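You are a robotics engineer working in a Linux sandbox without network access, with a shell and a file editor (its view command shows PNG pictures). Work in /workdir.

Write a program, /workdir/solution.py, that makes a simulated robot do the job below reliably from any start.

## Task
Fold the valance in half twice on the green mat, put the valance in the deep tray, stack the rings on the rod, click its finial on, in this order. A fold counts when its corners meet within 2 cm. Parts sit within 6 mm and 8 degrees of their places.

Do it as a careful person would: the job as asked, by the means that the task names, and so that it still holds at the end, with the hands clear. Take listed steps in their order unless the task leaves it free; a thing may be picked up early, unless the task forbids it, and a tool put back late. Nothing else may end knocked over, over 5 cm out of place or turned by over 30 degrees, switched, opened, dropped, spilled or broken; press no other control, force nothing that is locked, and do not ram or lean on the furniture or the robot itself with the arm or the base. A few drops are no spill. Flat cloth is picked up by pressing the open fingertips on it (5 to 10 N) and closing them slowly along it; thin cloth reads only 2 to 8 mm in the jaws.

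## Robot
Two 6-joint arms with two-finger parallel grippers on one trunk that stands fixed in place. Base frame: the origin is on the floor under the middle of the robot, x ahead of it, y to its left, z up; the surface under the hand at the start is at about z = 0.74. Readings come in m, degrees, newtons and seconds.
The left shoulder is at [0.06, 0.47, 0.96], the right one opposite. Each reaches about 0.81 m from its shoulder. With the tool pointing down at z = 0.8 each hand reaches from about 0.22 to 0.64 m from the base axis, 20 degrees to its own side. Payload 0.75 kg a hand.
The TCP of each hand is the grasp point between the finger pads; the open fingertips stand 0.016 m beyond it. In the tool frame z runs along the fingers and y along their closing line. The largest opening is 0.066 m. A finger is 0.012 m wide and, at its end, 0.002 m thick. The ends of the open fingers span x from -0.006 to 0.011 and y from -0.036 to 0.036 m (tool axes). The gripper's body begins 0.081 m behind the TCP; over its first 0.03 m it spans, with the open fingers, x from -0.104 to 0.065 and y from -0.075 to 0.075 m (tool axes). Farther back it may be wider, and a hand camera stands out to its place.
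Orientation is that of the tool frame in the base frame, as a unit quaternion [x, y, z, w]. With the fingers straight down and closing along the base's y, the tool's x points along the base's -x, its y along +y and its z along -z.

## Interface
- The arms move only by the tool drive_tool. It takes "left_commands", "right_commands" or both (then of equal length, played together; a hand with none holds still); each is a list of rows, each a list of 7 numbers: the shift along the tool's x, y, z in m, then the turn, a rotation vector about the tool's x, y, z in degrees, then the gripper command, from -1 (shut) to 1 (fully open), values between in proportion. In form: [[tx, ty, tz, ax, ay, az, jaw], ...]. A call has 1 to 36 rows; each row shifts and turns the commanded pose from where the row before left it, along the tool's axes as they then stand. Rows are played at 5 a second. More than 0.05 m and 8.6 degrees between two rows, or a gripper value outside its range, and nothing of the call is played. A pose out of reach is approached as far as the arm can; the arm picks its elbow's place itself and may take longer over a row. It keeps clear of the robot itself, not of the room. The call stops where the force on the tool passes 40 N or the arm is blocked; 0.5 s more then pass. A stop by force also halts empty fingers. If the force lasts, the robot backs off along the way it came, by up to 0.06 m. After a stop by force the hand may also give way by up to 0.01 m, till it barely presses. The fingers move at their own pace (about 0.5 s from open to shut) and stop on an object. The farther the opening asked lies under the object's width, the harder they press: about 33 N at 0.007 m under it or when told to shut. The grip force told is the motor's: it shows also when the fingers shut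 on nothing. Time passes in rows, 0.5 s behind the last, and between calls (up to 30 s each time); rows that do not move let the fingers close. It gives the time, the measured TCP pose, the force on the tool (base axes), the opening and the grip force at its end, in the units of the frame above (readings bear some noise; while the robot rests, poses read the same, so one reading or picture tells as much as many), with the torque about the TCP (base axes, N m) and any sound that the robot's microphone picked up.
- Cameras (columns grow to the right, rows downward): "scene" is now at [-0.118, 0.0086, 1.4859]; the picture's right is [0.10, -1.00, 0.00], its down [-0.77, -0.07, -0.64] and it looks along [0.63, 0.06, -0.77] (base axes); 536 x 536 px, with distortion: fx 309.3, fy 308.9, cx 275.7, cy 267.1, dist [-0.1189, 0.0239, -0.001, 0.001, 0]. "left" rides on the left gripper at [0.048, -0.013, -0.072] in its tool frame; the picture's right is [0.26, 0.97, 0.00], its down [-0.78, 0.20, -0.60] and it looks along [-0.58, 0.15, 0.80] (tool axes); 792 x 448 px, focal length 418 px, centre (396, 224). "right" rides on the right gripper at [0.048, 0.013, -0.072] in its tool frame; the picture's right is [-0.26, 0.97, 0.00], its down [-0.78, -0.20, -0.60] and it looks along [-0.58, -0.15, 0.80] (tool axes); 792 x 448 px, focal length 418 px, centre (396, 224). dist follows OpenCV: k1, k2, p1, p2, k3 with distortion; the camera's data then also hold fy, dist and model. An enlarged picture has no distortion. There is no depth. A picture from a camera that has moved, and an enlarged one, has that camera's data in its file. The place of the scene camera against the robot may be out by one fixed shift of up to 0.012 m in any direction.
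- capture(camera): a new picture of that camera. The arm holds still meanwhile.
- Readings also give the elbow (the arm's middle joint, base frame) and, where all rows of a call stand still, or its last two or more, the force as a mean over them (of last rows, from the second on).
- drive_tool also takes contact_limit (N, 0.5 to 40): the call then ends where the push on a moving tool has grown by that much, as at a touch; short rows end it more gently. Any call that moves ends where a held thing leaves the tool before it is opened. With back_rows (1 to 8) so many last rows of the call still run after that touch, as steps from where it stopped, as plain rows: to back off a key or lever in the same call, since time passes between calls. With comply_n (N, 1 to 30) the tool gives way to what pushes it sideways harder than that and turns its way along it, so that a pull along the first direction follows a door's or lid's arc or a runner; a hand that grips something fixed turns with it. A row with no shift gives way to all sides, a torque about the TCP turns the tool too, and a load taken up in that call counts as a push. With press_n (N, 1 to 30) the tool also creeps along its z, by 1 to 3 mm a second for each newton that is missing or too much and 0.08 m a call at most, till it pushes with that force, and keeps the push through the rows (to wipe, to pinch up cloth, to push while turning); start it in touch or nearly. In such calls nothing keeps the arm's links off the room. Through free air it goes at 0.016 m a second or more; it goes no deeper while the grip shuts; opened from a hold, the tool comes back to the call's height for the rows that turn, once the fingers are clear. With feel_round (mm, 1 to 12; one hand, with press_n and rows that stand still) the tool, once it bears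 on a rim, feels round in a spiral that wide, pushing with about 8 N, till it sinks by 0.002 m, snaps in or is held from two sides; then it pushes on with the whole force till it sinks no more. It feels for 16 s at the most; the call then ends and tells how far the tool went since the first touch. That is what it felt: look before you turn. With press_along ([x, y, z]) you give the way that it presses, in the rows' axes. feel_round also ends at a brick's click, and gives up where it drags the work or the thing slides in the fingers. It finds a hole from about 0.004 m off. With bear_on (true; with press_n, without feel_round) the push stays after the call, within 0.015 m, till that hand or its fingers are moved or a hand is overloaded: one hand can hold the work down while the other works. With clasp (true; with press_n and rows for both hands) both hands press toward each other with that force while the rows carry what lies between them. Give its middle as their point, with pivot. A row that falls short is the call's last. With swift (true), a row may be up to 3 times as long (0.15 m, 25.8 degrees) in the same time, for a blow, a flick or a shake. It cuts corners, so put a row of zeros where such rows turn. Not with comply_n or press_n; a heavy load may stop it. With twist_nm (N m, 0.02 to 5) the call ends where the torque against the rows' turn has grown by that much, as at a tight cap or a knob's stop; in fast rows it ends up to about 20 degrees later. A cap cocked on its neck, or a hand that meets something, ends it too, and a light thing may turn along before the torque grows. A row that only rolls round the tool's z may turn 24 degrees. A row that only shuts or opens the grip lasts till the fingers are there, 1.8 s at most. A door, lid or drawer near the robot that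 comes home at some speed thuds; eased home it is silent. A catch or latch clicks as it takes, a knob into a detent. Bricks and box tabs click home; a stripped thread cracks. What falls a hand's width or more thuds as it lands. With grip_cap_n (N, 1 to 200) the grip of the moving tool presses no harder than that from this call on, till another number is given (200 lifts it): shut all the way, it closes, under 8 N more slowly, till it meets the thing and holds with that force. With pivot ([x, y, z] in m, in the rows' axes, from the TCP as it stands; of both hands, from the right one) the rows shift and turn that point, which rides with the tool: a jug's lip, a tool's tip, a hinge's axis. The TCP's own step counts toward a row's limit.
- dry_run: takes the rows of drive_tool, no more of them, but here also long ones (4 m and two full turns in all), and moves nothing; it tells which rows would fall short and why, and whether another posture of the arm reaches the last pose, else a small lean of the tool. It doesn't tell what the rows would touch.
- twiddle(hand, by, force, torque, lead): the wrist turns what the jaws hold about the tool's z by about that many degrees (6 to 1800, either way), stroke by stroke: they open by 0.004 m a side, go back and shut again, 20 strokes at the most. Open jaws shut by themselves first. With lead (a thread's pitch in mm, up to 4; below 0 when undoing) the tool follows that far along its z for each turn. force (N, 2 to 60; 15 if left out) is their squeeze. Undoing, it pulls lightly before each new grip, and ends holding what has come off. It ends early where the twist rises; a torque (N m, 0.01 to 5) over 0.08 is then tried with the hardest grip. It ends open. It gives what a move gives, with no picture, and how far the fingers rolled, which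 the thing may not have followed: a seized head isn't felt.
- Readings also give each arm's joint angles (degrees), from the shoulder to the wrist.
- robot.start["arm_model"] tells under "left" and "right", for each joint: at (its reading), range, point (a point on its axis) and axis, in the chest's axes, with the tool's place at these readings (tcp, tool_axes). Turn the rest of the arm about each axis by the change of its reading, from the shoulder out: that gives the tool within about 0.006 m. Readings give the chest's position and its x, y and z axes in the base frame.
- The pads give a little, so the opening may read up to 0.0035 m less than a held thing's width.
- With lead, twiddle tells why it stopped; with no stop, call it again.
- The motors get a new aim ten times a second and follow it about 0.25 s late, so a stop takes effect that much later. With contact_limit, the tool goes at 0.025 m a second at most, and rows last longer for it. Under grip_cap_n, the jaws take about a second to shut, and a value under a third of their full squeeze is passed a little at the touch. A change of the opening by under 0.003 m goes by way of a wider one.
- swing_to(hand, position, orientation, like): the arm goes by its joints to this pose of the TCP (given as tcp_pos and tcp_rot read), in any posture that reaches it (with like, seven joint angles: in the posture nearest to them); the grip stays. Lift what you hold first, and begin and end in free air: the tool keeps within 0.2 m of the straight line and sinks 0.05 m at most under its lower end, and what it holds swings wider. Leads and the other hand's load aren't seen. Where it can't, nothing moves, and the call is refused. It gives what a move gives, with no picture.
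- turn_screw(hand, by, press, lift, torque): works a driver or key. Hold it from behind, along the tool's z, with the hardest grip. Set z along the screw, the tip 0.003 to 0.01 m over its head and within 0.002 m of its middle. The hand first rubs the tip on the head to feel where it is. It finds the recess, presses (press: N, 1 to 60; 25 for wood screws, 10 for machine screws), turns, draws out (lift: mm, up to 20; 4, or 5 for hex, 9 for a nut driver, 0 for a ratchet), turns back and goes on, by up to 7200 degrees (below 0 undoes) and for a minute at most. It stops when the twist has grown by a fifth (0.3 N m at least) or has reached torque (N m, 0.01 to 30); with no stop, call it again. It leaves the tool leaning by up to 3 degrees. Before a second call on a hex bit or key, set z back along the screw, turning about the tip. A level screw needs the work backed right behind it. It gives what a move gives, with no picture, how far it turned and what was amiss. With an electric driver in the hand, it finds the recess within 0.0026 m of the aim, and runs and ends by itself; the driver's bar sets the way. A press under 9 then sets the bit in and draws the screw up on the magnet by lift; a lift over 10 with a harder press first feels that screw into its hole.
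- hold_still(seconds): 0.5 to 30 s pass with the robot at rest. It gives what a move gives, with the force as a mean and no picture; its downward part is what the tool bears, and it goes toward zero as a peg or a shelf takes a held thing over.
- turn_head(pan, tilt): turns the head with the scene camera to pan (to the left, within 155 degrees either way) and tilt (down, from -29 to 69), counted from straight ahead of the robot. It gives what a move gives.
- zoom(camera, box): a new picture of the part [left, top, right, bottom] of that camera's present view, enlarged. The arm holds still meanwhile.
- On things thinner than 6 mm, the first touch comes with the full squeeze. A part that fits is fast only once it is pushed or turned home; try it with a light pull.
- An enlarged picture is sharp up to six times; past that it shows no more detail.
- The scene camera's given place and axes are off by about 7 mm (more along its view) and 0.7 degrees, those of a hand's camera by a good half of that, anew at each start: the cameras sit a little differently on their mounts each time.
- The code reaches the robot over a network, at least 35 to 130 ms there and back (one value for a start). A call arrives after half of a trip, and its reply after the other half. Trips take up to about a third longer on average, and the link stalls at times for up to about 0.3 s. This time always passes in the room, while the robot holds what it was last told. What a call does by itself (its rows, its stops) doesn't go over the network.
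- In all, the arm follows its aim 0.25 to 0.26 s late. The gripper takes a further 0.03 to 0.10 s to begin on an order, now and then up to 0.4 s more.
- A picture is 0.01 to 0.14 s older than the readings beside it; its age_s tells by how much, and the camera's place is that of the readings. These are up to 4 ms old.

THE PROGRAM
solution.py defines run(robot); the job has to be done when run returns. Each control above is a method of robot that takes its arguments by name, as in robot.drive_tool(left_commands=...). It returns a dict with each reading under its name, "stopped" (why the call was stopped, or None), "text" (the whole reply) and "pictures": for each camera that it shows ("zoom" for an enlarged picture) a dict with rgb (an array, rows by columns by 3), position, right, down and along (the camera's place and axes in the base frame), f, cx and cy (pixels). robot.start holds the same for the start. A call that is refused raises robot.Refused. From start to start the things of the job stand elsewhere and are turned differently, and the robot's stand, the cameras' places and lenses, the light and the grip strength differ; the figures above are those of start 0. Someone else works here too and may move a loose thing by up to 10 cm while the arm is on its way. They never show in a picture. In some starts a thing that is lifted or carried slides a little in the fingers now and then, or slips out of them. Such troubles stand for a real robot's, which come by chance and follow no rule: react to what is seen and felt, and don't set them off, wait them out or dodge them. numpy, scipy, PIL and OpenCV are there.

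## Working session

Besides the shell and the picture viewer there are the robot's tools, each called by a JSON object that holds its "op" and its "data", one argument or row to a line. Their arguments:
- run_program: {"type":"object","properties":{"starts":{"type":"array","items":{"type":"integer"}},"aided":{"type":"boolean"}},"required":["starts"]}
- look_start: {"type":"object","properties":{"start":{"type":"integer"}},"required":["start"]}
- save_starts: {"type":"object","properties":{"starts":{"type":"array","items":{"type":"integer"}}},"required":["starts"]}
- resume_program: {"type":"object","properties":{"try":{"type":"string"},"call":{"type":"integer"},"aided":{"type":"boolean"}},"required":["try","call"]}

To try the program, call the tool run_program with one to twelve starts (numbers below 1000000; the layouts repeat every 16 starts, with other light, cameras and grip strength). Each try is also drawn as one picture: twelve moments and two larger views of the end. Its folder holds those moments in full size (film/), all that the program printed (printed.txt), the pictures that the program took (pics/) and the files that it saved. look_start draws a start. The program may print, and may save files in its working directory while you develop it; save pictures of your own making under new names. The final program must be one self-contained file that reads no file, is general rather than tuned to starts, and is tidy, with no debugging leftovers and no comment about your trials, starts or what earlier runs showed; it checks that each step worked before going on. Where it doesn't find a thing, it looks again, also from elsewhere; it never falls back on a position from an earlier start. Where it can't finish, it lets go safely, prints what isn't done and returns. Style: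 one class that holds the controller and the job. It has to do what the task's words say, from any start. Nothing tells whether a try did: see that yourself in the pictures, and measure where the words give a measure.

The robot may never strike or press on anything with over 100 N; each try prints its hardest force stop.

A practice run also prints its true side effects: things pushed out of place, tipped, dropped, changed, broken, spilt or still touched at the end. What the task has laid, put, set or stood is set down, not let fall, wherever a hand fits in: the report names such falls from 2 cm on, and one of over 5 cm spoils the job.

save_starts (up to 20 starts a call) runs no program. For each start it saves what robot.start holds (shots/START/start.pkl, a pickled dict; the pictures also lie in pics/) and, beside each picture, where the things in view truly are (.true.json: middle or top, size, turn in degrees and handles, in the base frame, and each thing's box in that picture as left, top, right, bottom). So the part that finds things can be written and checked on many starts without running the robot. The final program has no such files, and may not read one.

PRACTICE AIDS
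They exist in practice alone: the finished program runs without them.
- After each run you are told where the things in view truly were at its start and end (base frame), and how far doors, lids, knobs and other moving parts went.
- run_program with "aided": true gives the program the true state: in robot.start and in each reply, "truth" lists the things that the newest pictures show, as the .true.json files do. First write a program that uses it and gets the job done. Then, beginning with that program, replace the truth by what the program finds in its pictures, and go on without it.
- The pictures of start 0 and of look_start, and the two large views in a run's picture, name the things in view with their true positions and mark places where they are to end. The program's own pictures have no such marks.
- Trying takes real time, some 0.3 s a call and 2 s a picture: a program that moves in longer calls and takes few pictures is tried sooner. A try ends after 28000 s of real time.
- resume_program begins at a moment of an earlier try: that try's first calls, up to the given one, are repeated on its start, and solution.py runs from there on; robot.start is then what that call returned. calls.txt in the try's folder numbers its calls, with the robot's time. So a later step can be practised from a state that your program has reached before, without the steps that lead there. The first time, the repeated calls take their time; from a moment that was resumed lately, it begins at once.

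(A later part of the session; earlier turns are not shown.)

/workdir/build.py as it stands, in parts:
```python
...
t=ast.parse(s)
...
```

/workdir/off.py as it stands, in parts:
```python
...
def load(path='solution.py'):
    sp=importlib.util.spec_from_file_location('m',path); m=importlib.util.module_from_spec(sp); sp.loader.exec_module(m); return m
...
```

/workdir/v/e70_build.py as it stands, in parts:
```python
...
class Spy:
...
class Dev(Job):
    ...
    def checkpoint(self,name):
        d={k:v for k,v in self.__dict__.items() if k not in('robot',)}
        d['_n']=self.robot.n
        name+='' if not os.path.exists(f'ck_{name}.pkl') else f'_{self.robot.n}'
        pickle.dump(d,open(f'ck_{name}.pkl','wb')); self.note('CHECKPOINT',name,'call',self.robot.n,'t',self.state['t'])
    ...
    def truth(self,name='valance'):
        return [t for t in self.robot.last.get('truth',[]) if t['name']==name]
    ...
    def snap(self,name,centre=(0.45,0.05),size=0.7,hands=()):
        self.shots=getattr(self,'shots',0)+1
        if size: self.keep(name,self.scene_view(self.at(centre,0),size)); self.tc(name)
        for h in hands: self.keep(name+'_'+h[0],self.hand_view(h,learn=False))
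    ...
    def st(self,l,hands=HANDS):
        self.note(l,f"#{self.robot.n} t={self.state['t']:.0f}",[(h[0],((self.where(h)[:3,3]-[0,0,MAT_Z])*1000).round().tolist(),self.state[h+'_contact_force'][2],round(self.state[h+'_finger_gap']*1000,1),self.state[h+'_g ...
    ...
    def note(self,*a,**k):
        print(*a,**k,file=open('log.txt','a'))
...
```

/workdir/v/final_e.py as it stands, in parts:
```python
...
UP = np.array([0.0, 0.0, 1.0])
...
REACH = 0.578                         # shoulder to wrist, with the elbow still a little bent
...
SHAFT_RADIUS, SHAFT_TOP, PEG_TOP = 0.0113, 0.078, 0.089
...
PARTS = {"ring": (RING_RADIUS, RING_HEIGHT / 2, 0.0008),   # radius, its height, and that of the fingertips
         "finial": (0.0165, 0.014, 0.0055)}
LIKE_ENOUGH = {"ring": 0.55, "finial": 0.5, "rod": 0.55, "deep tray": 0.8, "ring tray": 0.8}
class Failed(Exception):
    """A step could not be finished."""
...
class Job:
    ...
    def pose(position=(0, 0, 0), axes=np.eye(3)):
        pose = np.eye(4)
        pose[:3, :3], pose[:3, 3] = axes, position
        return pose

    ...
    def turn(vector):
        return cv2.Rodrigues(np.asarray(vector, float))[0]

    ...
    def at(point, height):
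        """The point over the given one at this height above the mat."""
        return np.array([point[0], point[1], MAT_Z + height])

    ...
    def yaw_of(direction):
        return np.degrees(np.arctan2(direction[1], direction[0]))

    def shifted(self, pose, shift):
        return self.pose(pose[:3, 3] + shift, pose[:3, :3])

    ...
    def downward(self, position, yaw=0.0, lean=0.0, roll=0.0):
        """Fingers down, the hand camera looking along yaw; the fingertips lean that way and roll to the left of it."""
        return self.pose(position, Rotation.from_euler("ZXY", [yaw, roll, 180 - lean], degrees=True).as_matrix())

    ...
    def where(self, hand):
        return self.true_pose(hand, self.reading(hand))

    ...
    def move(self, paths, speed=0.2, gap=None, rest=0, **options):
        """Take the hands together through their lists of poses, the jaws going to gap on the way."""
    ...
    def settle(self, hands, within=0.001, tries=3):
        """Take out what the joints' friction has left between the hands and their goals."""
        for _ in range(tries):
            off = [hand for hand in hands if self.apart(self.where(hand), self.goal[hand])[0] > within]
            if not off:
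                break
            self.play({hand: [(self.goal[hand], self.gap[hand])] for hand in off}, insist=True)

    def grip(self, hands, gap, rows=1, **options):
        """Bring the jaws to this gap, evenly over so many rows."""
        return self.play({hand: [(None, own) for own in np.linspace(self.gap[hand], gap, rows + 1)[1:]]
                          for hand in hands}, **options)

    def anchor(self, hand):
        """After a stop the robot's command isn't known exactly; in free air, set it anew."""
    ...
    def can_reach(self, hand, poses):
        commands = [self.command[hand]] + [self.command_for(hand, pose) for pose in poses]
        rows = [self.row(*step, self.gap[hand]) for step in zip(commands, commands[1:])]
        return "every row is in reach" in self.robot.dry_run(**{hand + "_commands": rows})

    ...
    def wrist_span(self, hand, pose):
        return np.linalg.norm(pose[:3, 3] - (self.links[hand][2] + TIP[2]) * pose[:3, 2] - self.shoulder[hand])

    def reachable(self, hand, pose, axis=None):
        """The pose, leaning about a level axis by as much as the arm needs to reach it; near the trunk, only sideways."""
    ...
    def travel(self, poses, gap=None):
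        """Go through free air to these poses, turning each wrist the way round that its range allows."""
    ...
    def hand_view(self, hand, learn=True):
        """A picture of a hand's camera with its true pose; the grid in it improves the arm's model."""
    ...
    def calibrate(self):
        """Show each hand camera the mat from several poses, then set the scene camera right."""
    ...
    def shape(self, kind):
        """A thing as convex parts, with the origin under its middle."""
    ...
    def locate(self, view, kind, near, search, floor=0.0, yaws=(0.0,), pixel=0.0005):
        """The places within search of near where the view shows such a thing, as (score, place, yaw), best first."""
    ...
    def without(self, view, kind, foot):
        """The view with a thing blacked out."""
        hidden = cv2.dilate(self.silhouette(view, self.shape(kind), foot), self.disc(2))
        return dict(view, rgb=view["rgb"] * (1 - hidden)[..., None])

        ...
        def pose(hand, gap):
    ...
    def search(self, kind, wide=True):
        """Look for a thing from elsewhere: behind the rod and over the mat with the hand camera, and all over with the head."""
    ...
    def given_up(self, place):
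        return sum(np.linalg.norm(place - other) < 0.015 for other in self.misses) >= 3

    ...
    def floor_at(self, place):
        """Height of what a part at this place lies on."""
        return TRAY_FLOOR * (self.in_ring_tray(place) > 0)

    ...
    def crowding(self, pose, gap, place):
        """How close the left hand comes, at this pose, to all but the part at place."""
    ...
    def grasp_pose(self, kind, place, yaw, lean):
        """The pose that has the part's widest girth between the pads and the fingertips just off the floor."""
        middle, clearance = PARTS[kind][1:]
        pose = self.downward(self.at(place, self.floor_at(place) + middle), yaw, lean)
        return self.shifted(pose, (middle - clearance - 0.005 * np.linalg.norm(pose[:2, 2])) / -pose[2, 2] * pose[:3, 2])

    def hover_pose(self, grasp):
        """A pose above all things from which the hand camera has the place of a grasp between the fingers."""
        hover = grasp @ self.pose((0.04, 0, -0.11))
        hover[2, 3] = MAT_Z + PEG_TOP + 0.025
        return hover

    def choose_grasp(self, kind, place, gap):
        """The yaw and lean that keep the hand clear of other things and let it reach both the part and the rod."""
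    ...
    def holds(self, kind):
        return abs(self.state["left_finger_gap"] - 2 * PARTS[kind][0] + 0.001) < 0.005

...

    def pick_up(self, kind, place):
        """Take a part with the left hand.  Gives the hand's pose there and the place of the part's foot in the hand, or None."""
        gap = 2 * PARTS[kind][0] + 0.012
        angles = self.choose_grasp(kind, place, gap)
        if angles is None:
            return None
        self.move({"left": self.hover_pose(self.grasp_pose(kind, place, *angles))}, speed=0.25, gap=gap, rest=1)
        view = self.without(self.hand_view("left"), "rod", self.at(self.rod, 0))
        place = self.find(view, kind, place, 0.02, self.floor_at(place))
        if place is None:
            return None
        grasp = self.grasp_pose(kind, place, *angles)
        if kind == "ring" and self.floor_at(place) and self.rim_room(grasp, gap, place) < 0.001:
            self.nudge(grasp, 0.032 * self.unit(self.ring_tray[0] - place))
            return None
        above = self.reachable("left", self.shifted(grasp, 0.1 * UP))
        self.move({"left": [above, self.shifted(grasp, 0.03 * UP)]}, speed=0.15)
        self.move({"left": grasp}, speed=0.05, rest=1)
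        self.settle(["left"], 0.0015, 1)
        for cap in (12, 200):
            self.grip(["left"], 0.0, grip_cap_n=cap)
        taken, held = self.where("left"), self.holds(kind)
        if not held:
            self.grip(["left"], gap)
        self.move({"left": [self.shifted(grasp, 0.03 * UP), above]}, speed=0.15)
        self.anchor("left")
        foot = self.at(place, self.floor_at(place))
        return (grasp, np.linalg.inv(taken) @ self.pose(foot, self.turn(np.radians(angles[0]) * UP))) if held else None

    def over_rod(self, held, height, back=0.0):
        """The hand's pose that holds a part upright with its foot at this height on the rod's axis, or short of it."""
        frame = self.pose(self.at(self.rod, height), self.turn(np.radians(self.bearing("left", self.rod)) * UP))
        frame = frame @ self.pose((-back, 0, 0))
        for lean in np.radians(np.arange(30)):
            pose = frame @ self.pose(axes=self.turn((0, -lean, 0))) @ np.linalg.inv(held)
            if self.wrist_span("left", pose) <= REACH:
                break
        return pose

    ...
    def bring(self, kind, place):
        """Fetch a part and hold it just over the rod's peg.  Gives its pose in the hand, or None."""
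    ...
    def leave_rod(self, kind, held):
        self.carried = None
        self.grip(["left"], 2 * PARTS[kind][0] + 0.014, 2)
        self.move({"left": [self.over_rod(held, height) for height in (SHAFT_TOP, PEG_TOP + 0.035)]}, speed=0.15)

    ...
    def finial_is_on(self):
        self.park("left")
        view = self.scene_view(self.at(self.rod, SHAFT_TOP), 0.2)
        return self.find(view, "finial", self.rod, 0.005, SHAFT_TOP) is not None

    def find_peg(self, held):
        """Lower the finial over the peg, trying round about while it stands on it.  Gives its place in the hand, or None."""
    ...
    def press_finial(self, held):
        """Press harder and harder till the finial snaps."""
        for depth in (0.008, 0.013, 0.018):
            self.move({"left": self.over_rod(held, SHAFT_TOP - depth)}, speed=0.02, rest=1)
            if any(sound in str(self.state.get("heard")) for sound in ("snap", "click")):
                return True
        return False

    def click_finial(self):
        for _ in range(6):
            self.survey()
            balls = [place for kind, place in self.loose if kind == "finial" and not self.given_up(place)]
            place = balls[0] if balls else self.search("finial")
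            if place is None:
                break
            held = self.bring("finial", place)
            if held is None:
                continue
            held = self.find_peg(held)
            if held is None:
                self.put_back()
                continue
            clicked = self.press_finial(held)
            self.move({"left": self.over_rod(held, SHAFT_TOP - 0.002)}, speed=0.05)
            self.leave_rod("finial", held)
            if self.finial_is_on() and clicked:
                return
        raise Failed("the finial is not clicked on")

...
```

```bash
cd /workdir; python3 - <<'E'
s=open('/workdir/src/70_rings.py').read()
old=s[s.index('    def click_finial(self):'):]
new='''    def see_lying(self, place, gap):
        """Look down at the finial.  If it lies on its side, gives its place and the direction from its foot to its top."""
        angles = self.choose_grasp("finial", place, gap)
        if angles is None:
            return None
        self.move({"left": self.hover_pose(self.grasp_pose("finial", place, *angles))}, speed=0.25, gap=gap, rest=1)
        view, floor = self.without(self.hand_view("left"), "rod", self.at(self.rod, 0)), self.floor_at(place)
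        standing, lying = ((self.locate(view, kind, place, 0.02, floor, yaws) + [(0,)])[0]
                           for kind, yaws in (("finial", [0]), ("lying finial", np.arange(0, 360, 10))))
        self.note('lying?', standing, lying)
        margin = 0.05 if floor else -0.1                                               # outlines are faint on the pale tray
        return lying[1:] if lying[0] > max(standing[0] + margin, LIKE_ENOUGH["finial"]) else None

    def choose_tipping(self, place, pointing, gap):
        """The pose to take the lying finial round its girth, and the one that tips it over its foot on the free mat.

        Where there is no room to lean the hand far enough, the finial is only moved there.
        """
        choices = []
        for way, own, last_yaw, last_lean in ((1, pointing, -40, 40), (-1, pointing + 180, -110, -30)):
            yaw = (own + 180) % 360 - 180
            for lean in range(-25, 41, 5):
                grasp, tipping = self.grasp_pose("finial", place, yaw, lean), way * (last_lean - lean)
                poses = [self.reachable("left", self.shifted(grasp, 0.11 * UP)), self.shifted(grasp, 0.04 * UP), grasp]
                if abs(yaw) <= 110 and max(self.wrist_span("left", pose) for pose in poses) <= REACH:
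                    cost = sum(self.crowding(pose, gap, place) for pose in poses) - 0.0002 * tipping
                    last = self.downward(self.at((0.42, self.lane + 0.11), 0), last_yaw, last_lean if tipping >= 55 else lean)
                    choices.append((cost, poses, last))
        return next(((poses[-1], last) for _, poses, last in sorted(choices, key=lambda choice: choice[0])
                     if self.can_reach("left", poses)), None)

    def stand_up(self, place):
        """Stand the finial on its foot.  False if it doesn't lie on its side."""
        gap = 2 * PARTS["finial"][0] + 0.012
        lying = self.see_lying(place, gap)
        if lying is None:
            return False
        place, pointing = lying
        poses = self.choose_tipping(place, pointing, gap)
        if poses is None:
            raise Failed("the finial lies on its side where the hand cannot take it")
        grasp, last = poses
        above = self.reachable("left", self.shifted(grasp, 0.11 * UP))
        self.travel({"left": above})
        taken = self.take("finial", grasp, above, gap)
        self.note('tip', self.yaw_of(-grasp[:, 0]), np.degrees(np.arccos(-grasp[2, 2])), np.degrees(np.arccos(-last[2, 2])), taken is not None)
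        if taken is not None:
            points = self.shape("lying finial")[0] @ self.turn(np.radians(pointing) * UP).T + self.at(place, self.floor_at(place))
            lowest = ((points - taken[:3, 3]) @ taken[:3, :3] @ last[2, :3]).min()
            self.carried = "finial", self.shifted(last, -lowest * UP)
            self.travel({"left": self.reachable("left", self.shifted(last, 0.12 * UP))})
            self.put_back()
        return True

    def click_finial(self):
        for attempt in range(8):
            self.survey()
            balls = [place for kind, place in self.loose if kind == "finial" and not self.given_up(place)]
            place = balls[0] if balls else self.search("finial")
            if place is None:
                break
            if attempt and self.stand_up(place):
                continue
            held = self.bring("finial", place)
            if held is None:
                continue
            tried = self.find_peg(held)
            if tried is not None and self.press_finial(tried):
                self.move({"left": self.over_rod(tried, SHAFT_TOP - 0.002)}, speed=0.05)
                self.leave_rod("finial", tried)
                if self.finial_is_on():
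                    return
            else:
                self.move({"left": self.over_rod(held if tried is None else tried, PEG_TOP + 0.02)}, speed=0.05)
                self.put_back()
        raise Failed("the finial is not clicked on")
'''
s=s.replace(old,new)
old=s[s.index('''        above = self.reachable("left", self.shifted(grasp, 0.1 * UP))
        self.move({"left": [above'''):s.index('    def over_rod(')]
new='''        taken = self.take(kind, grasp, self.reachable("left", self.shifted(grasp, 0.1 * UP)), gap)
        foot = self.pose(self.at(place, self.floor_at(place)), self.turn(np.radians(angles[0]) * UP))
        return None if taken is None else (grasp, np.linalg.inv(taken) @ foot)

'''
s=s.replace(old,new)
s=s.replace('''    def pick_up(self, kind, place):''','''    def take(self, kind, grasp, above, gap):
        """Come down from above, grip the part and lift it.  Gives the pose at which the hand took it, or None."""
        self.move({"left": [above, self.shifted(grasp, 0.03 * UP)]}, speed=0.15)
        self.move({"left": grasp}, speed=0.05, rest=1)
        self.settle(["left"], 0.0015, 1)
        for cap in (12, 200):
            self.grip(["left"], 0.0, grip_cap_n=cap)
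        taken, held = self.where("left"), self.holds(kind)
        if not held:
            self.grip(["left"], gap)
        self.move({"left": [self.shifted(grasp, 0.03 * UP), above]}, speed=0.15)
        self.anchor("left")
        return taken if held else None

    def pick_up(self, kind, place):''')
open('/workdir/src/70_rings.py','w').write(s)
E
python3 build.py; diff v/final_e.py solution.py | grep -c .; ls shots | head -3
cat > e79.py <<'E'
class T(Dev):
    def put_back(self):
        c=self.carried; super().put_back(); self.snap('put',size=0,hands=['left']); self.note('finial',self.truth('ball finial'))
    def survey(self):
        super().survey(); self.note('survey',self.loose,[(t['centre'],t.get('tilt')) for t in self.truth('ball finial')])
def run(robot):
    s=Spy(robot); st=dict(pickle.load(open(sorted(__import__('glob').glob('/workdir/shots/*/start.pkl'))[0],'rb'))); st.update(robot.start); st.update(robot.capture(camera='scene')); s.start=st
    j=T(s); j.calibrate(); j.stacked=5; j.lane=0.035
    j.survey(); j.checkpoint('ready')
    try:
        j.stand_up([p for k,p in j.loose if k=='finial'][0]); j.click_finial(); j.note('DONE')
    except Failed as e: j.note('FAILED',e)
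E
./mk.sh e79.py
```

```text
unused methods []
unused constants []
missing set()
1538 lines; longest 137
119
0
1
10
```

```bash
cd /workdir && ls v && cat e79.py && cat mk.sh
```

```text
a.png
cand.py
e70_build.py
final_a.py
final_b.py
final_c.py
final_d.py
final_e.py
l.png
m0.png
m1.png
m2.png
m3.png
src_070
src_109
src_b
src_c
src_d
src_e
t.png
t17.npy
t26.pkl
t26b.pkl
t4.pkl
t5.pkl
variant.txt
wide.py
z.png
class T(Dev):
    def put_back(self):
        c=self.carried; super().put_back(); self.snap('put',size=0,hands=['left']); self.note('finial',self.truth('ball finial'))
    def survey(self):
        super().survey(); self.note('survey',self.loose,[(t['centre'],t.get('tilt')) for t in self.truth('ball finial')])
def run(robot):
    s=Spy(robot); st=dict(pickle.load(open(sorted(__import__('glob').glob('/workdir/shots/*/start.pkl'))[0],'rb'))); st.update(robot.start); st.update(robot.capture(camera='scene')); s.start=st
    j=T(s); j.calibrate(); j.stacked=5; j.lane=0.035
    j.survey(); j.checkpoint('ready')
    try:
        j.stand_up([p for k,p in j.loose if k=='finial'][0]); j.click_finial(); j.note('DONE')
    except Failed as e: j.note('FAILED',e)
#!/bin/bash
# mk.sh exp.py : development build
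cd /workdir; cat src/[0-8]*.py dev.py $1 > solution.py; python3 -m py_compile solution.py
```

{"op": "resume_program", "data": {
  "try": "145_start499",
  "call": 310,
  "aided": true
}}

```text
start 499: the program ran to its end; ended at 528 s after 69 calls; force stops 1, the hardest at 47 N; side effects: none; picture: runs/146_start499/film.png
truly, at the start (base frame, m): valance middle [0.434, 0.011, 0.746], its own corners [[0.379, -0.011, 0.742], [0.331, -0.235, 0.745], [0.425, 0.037, 0.754], [0.553, 0.255, 0.742]], 60% lying open; green mat top [0.612, 0.019, 0.74], turned -90.0 degrees; order tray top [0.405, -0.377, 0.745], turned -94.0 degrees; curtain ring rod middle [0.578, 0.329, 0.785], turned 2.0 degrees; curtain ring middle [0.475, 0.334, 0.745], turned -103.0 degrees; curtain ring middle [0.293, 0.354, 0.75], turned -135.0 degrees; curtain ring middle [0.377, 0.345, 0.75], turned 83.0 degrees; curtain ring middle [0.345, 0.507, 0.745], turned -121.0 degrees; curtain ring middle [0.486, 0.406, 0.745], turned -55.0 degrees; ball finial middle [0.347, 0.269, 0.76], turned -165.0 degrees; curtain ring tray middle [0.328, 0.318, 0.744], turned -85.0 degrees; deep tray middle [0.405, -0.377, 0.755], turned -94.0 degrees
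truly, at the end (base frame, m): valance middle [0.404, -0.374, 0.749], its own corners [[0.285, -0.293, 0.746], [0.295, -0.288, 0.749], [0.289, -0.284, 0.751], [0.288, -0.295, 0.751]], 26% lying open; green mat top [0.612, 0.019, 0.74], turned -90.0 degrees; order tray top [0.409, -0.378, 0.745], turned -94.0 degrees; curtain ring rod middle [0.576, 0.331, 0.785], turned 2.0 degrees; curtain ring middle [0.576, 0.329, 0.772], turned -97.0 degrees; curtain ring middle [0.577, 0.332, 0.803], turned -110.0 degrees; curtain ring middle [0.576, 0.33, 0.782], turned 129.0 degrees; curtain ring middle [0.577, 0.331, 0.793], turned -145.0 degrees; curtain ring middle [0.576, 0.33, 0.761], turned -100.0 degrees; ball finial middle [0.576, 0.331, 0.834], turned -108.0 degrees; curtain ring tray middle [0.328, 0.318, 0.744], turned -85.0 degrees; deep tray middle [0.409, -0.378, 0.755], turned -94.0 degrees; bobbin case middle [0.35, -0.62, 0.747], turned -90.0 degrees; hem guide middle [0.275, -0.664, 0.748], turned -90.0 degrees; bobbin cover middle [0.445, -0.625, 0.758], turned -90.0 degrees; wound bobbin middle [0.35, -0.69, 0.746], turned -90.0 degrees
```

```bash
cd /workdir && cat runs/146_start499/printed.txt | tail -30; tail -30 runs/146_start499/log.txt; python3 build.py; cp solution.py v/final_f.py; diff v/final_e.py v/final_f.py
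```

```text
survey [('finial', array([0.5, 0.4])), ('finial', array([0.6, 0.3])), ('finial', array([0.6, 0.3]))] [([0.518, 0.382, 0.757], 90)]
CHECKPOINT ready call 23 t 471.6
lying? (np.float32(0.9524544), array([0.5, 0.4]), 0) (np.float32(1.1661098), array([0.5, 0.4]), np.int64(140))
tip -40.0 40.000000000000014 30.000000000000004 True
finial [{'name': 'ball finial', 'centre': [0.404, 0.135, 0.755], 'size': [0.034, 0.034, 0.031], 'yaw': -133.0, 'tilt': 0, 'foot_top_z': [0.74, 0.771]}]
survey [('finial', array([0.4, 0.1])), ('finial', array([0.6, 0.3])), ('finial', array([0.6, 0.3]))] [([0.404, 0.135, 0.755], 0)]
finial [414.7 135.6] (-40, 0)
hover finial 1.03 [-0.2 -0.5]
[ 30.1  33.3  37.6  45.8  75.4  97.2 104.1  94.3  80.6  75.9  71.8  67.4  63.4  59.2  54.8]
aim finial moved in hand [ 0.6 -0.8 -0.8] gap 32.3 err [ 0.9  0.3 -0.6] tilt 0 rod err [-0.1  0.1] 
peg 0 0 foot 80.8 #61 t=520 [('l', [591.0, 333.0, 86.0], 1.0, 32.3, 32.1)]
press #62 t=521 [('l', [592.0, 333.0, 83.0], 10.3, 32.3, 32.9)]
    TEXT ['heard: snap']
press #63 t=522 [('l', [592.0, 333.0, 83.0], 15.8, 32.3, 32.5)]
DONE
unused methods []
unused constants []
missing set()
1538 lines; longest 137
577a578,579
>         if kind == "lying finial":
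>             return [(self.lathe(FINIAL) - PARTS["finial"][1] * UP)[:, ::-1] + FINIAL[2][0] * UP]
587c589
<         elif kind == "finial":
---
>         elif kind.endswith("finial"):
1283a1286,1299
>     def take(self, kind, grasp, above, gap):
>         """Come down from above, grip the part and lift it.  Gives the pose at which the hand took it, or None."""
>         self.move({"left": [above, self.shifted(grasp, 0.03 * UP)]}, speed=0.15)
>         self.move({"left": grasp}, speed=0.05, rest=1)
>         self.settle(["left"], 0.0015, 1)
>         for cap in (12, 200):
>             self.grip(["left"], 0.0, grip_cap_n=cap)
>         taken, held = self.where("left"), self.holds(kind)
>         if not held:
>             self.grip(["left"], gap)
>         self.move({"left": [self.shifted(grasp, 0.03 * UP), above]}, speed=0.15)
>         self.anchor("left")
>         return taken if held else None
> 
1299,1311c1315,1317
<         above = self.reachable("left", self.shifted(grasp, 0.1 * UP))
<         self.move({"left": [above, self.shifted(grasp, 0.03 * UP)]}, speed=0.15)
<         self.move({"left": grasp}, speed=0.05, rest=1)
<         self.settle(["left"], 0.0015, 1)
<         for cap in (12, 200):
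<             self.grip(["left"], 0.0, grip_cap_n=cap)
<         taken, held = self.where("left"), self.holds(kind)
<         if not held:
<             self.grip(["left"], gap)
<         self.move({"left": [self.shifted(grasp, 0.03 * UP), above]}, speed=0.15)
<         self.anchor("left")
<         foot = self.at(place, self.floor_at(place))
<         return (grasp, np.linalg.inv(taken) @ self.pose(foot, self.turn(np.radians(angles[0]) * UP))) if held else None
---
>         taken = self.take(kind, grasp, self.reachable("left", self.shifted(grasp, 0.1 * UP)), gap)
>         foot = self.pose(self.at(place, self.floor_at(place)), self.turn(np.radians(angles[0]) * UP))
>         return None if taken is None else (grasp, np.linalg.inv(taken) @ foot)
1419a1426,1477
>     def see_lying(self, place, gap):
>         """Look down at the finial.  If it lies on its side, gives its place and the direction from its foot to its top."""
>         angles = self.choose_grasp("finial", place, gap)
>         if angles is None:
>             return None
>         self.move({"left": self.hover_pose(self.grasp_pose("finial", place, *angles))}, speed=0.25, gap=gap, rest=1)
>         view, floor = self.without(self.hand_view("left"), "rod", self.at(self.rod, 0)), self.floor_at(place)
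>         standing, lying = ((self.locate(view, kind, place, 0.02, floor, yaws) + [(0,)])[0]
>                            for kind, yaws in (("finial", [0]), ("lying finial", np.arange(0, 360, 10))))
>         margin = 0.05 if floor else -0.1                                               # outlines are faint on the pale tray
>         return lying[1:] if lying[0] > max(standing[0] + margin, LIKE_ENOUGH["finial"]) else None
> 
>     def choose_tipping(self, place, pointing, gap):
>         """The pose to take the lying finial round its girth, and the one that tips it over its foot on the free mat.
> 
>         Where there is no room to lean the hand far enough, the finial is only moved there.
>         """
>         choices = []
>         for way, own, last_yaw, last_lean in ((1, pointing, -40, 40), (-1, pointing + 180, -110, -30)):
>             yaw = (own + 180) % 360 - 180
>             for lean in range(-25, 41, 5):
>                 grasp, tipping = self.grasp_pose("finial", place, yaw, lean), way * (last_lean - lean)
>                 poses = [self.reachable("left", self.shifted(grasp, 0.11 * UP)), self.shifted(grasp, 0.04 * UP), grasp]
>                 if abs(yaw) <= 110 and max(self.wrist_span("left", pose) for pose in poses) <= REACH:
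>                     cost = sum(self.crowding(pose, gap, place) for pose in poses) - 0.0002 * tipping
>                     last = self.downward(self.at((0.42, self.lane + 0.11), 0), last_yaw, last_lean if tipping >= 55 else lean)
>                     choices.append((cost, poses, last))
>         return next(((poses[-1], last) for _, poses, last in sorted(choices, key=lambda choice: choice[0])
>                      if self.can_reach("left", poses)), None)
> 
>     def stand_up(self, place):
>         """Stand the finial on its foot.  False if it doesn't lie on its side."""
>         gap = 2 * PARTS["finial"][0] + 0.012
>         lying = self.see_lying(place, gap)
>         if lying is None:
>             return False
>         place, pointing = lying
>         poses = self.choose_tipping(place, pointing, gap)
>         if poses is None:
>             raise Failed("the finial lies on its side where the hand cannot take it")
>         grasp, last = poses
>         above = self.reachable("left", self.shifted(grasp, 0.11 * UP))
>         self.travel({"left": above})
>         taken = self.take("finial", grasp, above, gap)
>         if taken is not None:
>             points = self.shape("lying finial")[0] @ self.turn(np.radians(pointing) * UP).T + self.at(place, self.floor_at(place))
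>             lowest = ((points - taken[:3, 3]) @ taken[:3, :3] @ last[2, :3]).min()
>             self.carried = "finial", self.shifted(last, -lowest * UP)
>             self.travel({"left": self.reachable("left", self.shifted(last, 0.12 * UP))})
>             self.put_back()
>         return True
> 
1421c1479
<         for _ in range(6):
---
>         for attempt in range(8):
1426a1485,1486
>             if attempt and self.stand_up(place):
>                 continue
1430,1431c1490,1497
<             held = self.find_peg(held)
<             if held is None:
---
>             tried = self.find_peg(held)
>             if tried is not None and self.press_finial(tried):
>                 self.move({"left": self.over_rod(tried, SHAFT_TOP - 0.002)}, speed=0.05)
>                 self.leave_rod("finial", tried)
>                 if self.finial_is_on():
>                     return
>             else:
>                 self.move({"left": self.over_rod(held if tried is None else tried, PEG_TOP + 0.02)}, speed=0.05)
1433,1438d1498
<                 continue
<             clicked = self.press_finial(held)
<             self.move({"left": self.over_rod(held, SHAFT_TOP - 0.002)}, speed=0.05)
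<             self.leave_rod("finial", held)
<             if self.finial_is_on() and clicked:
<                 return
```

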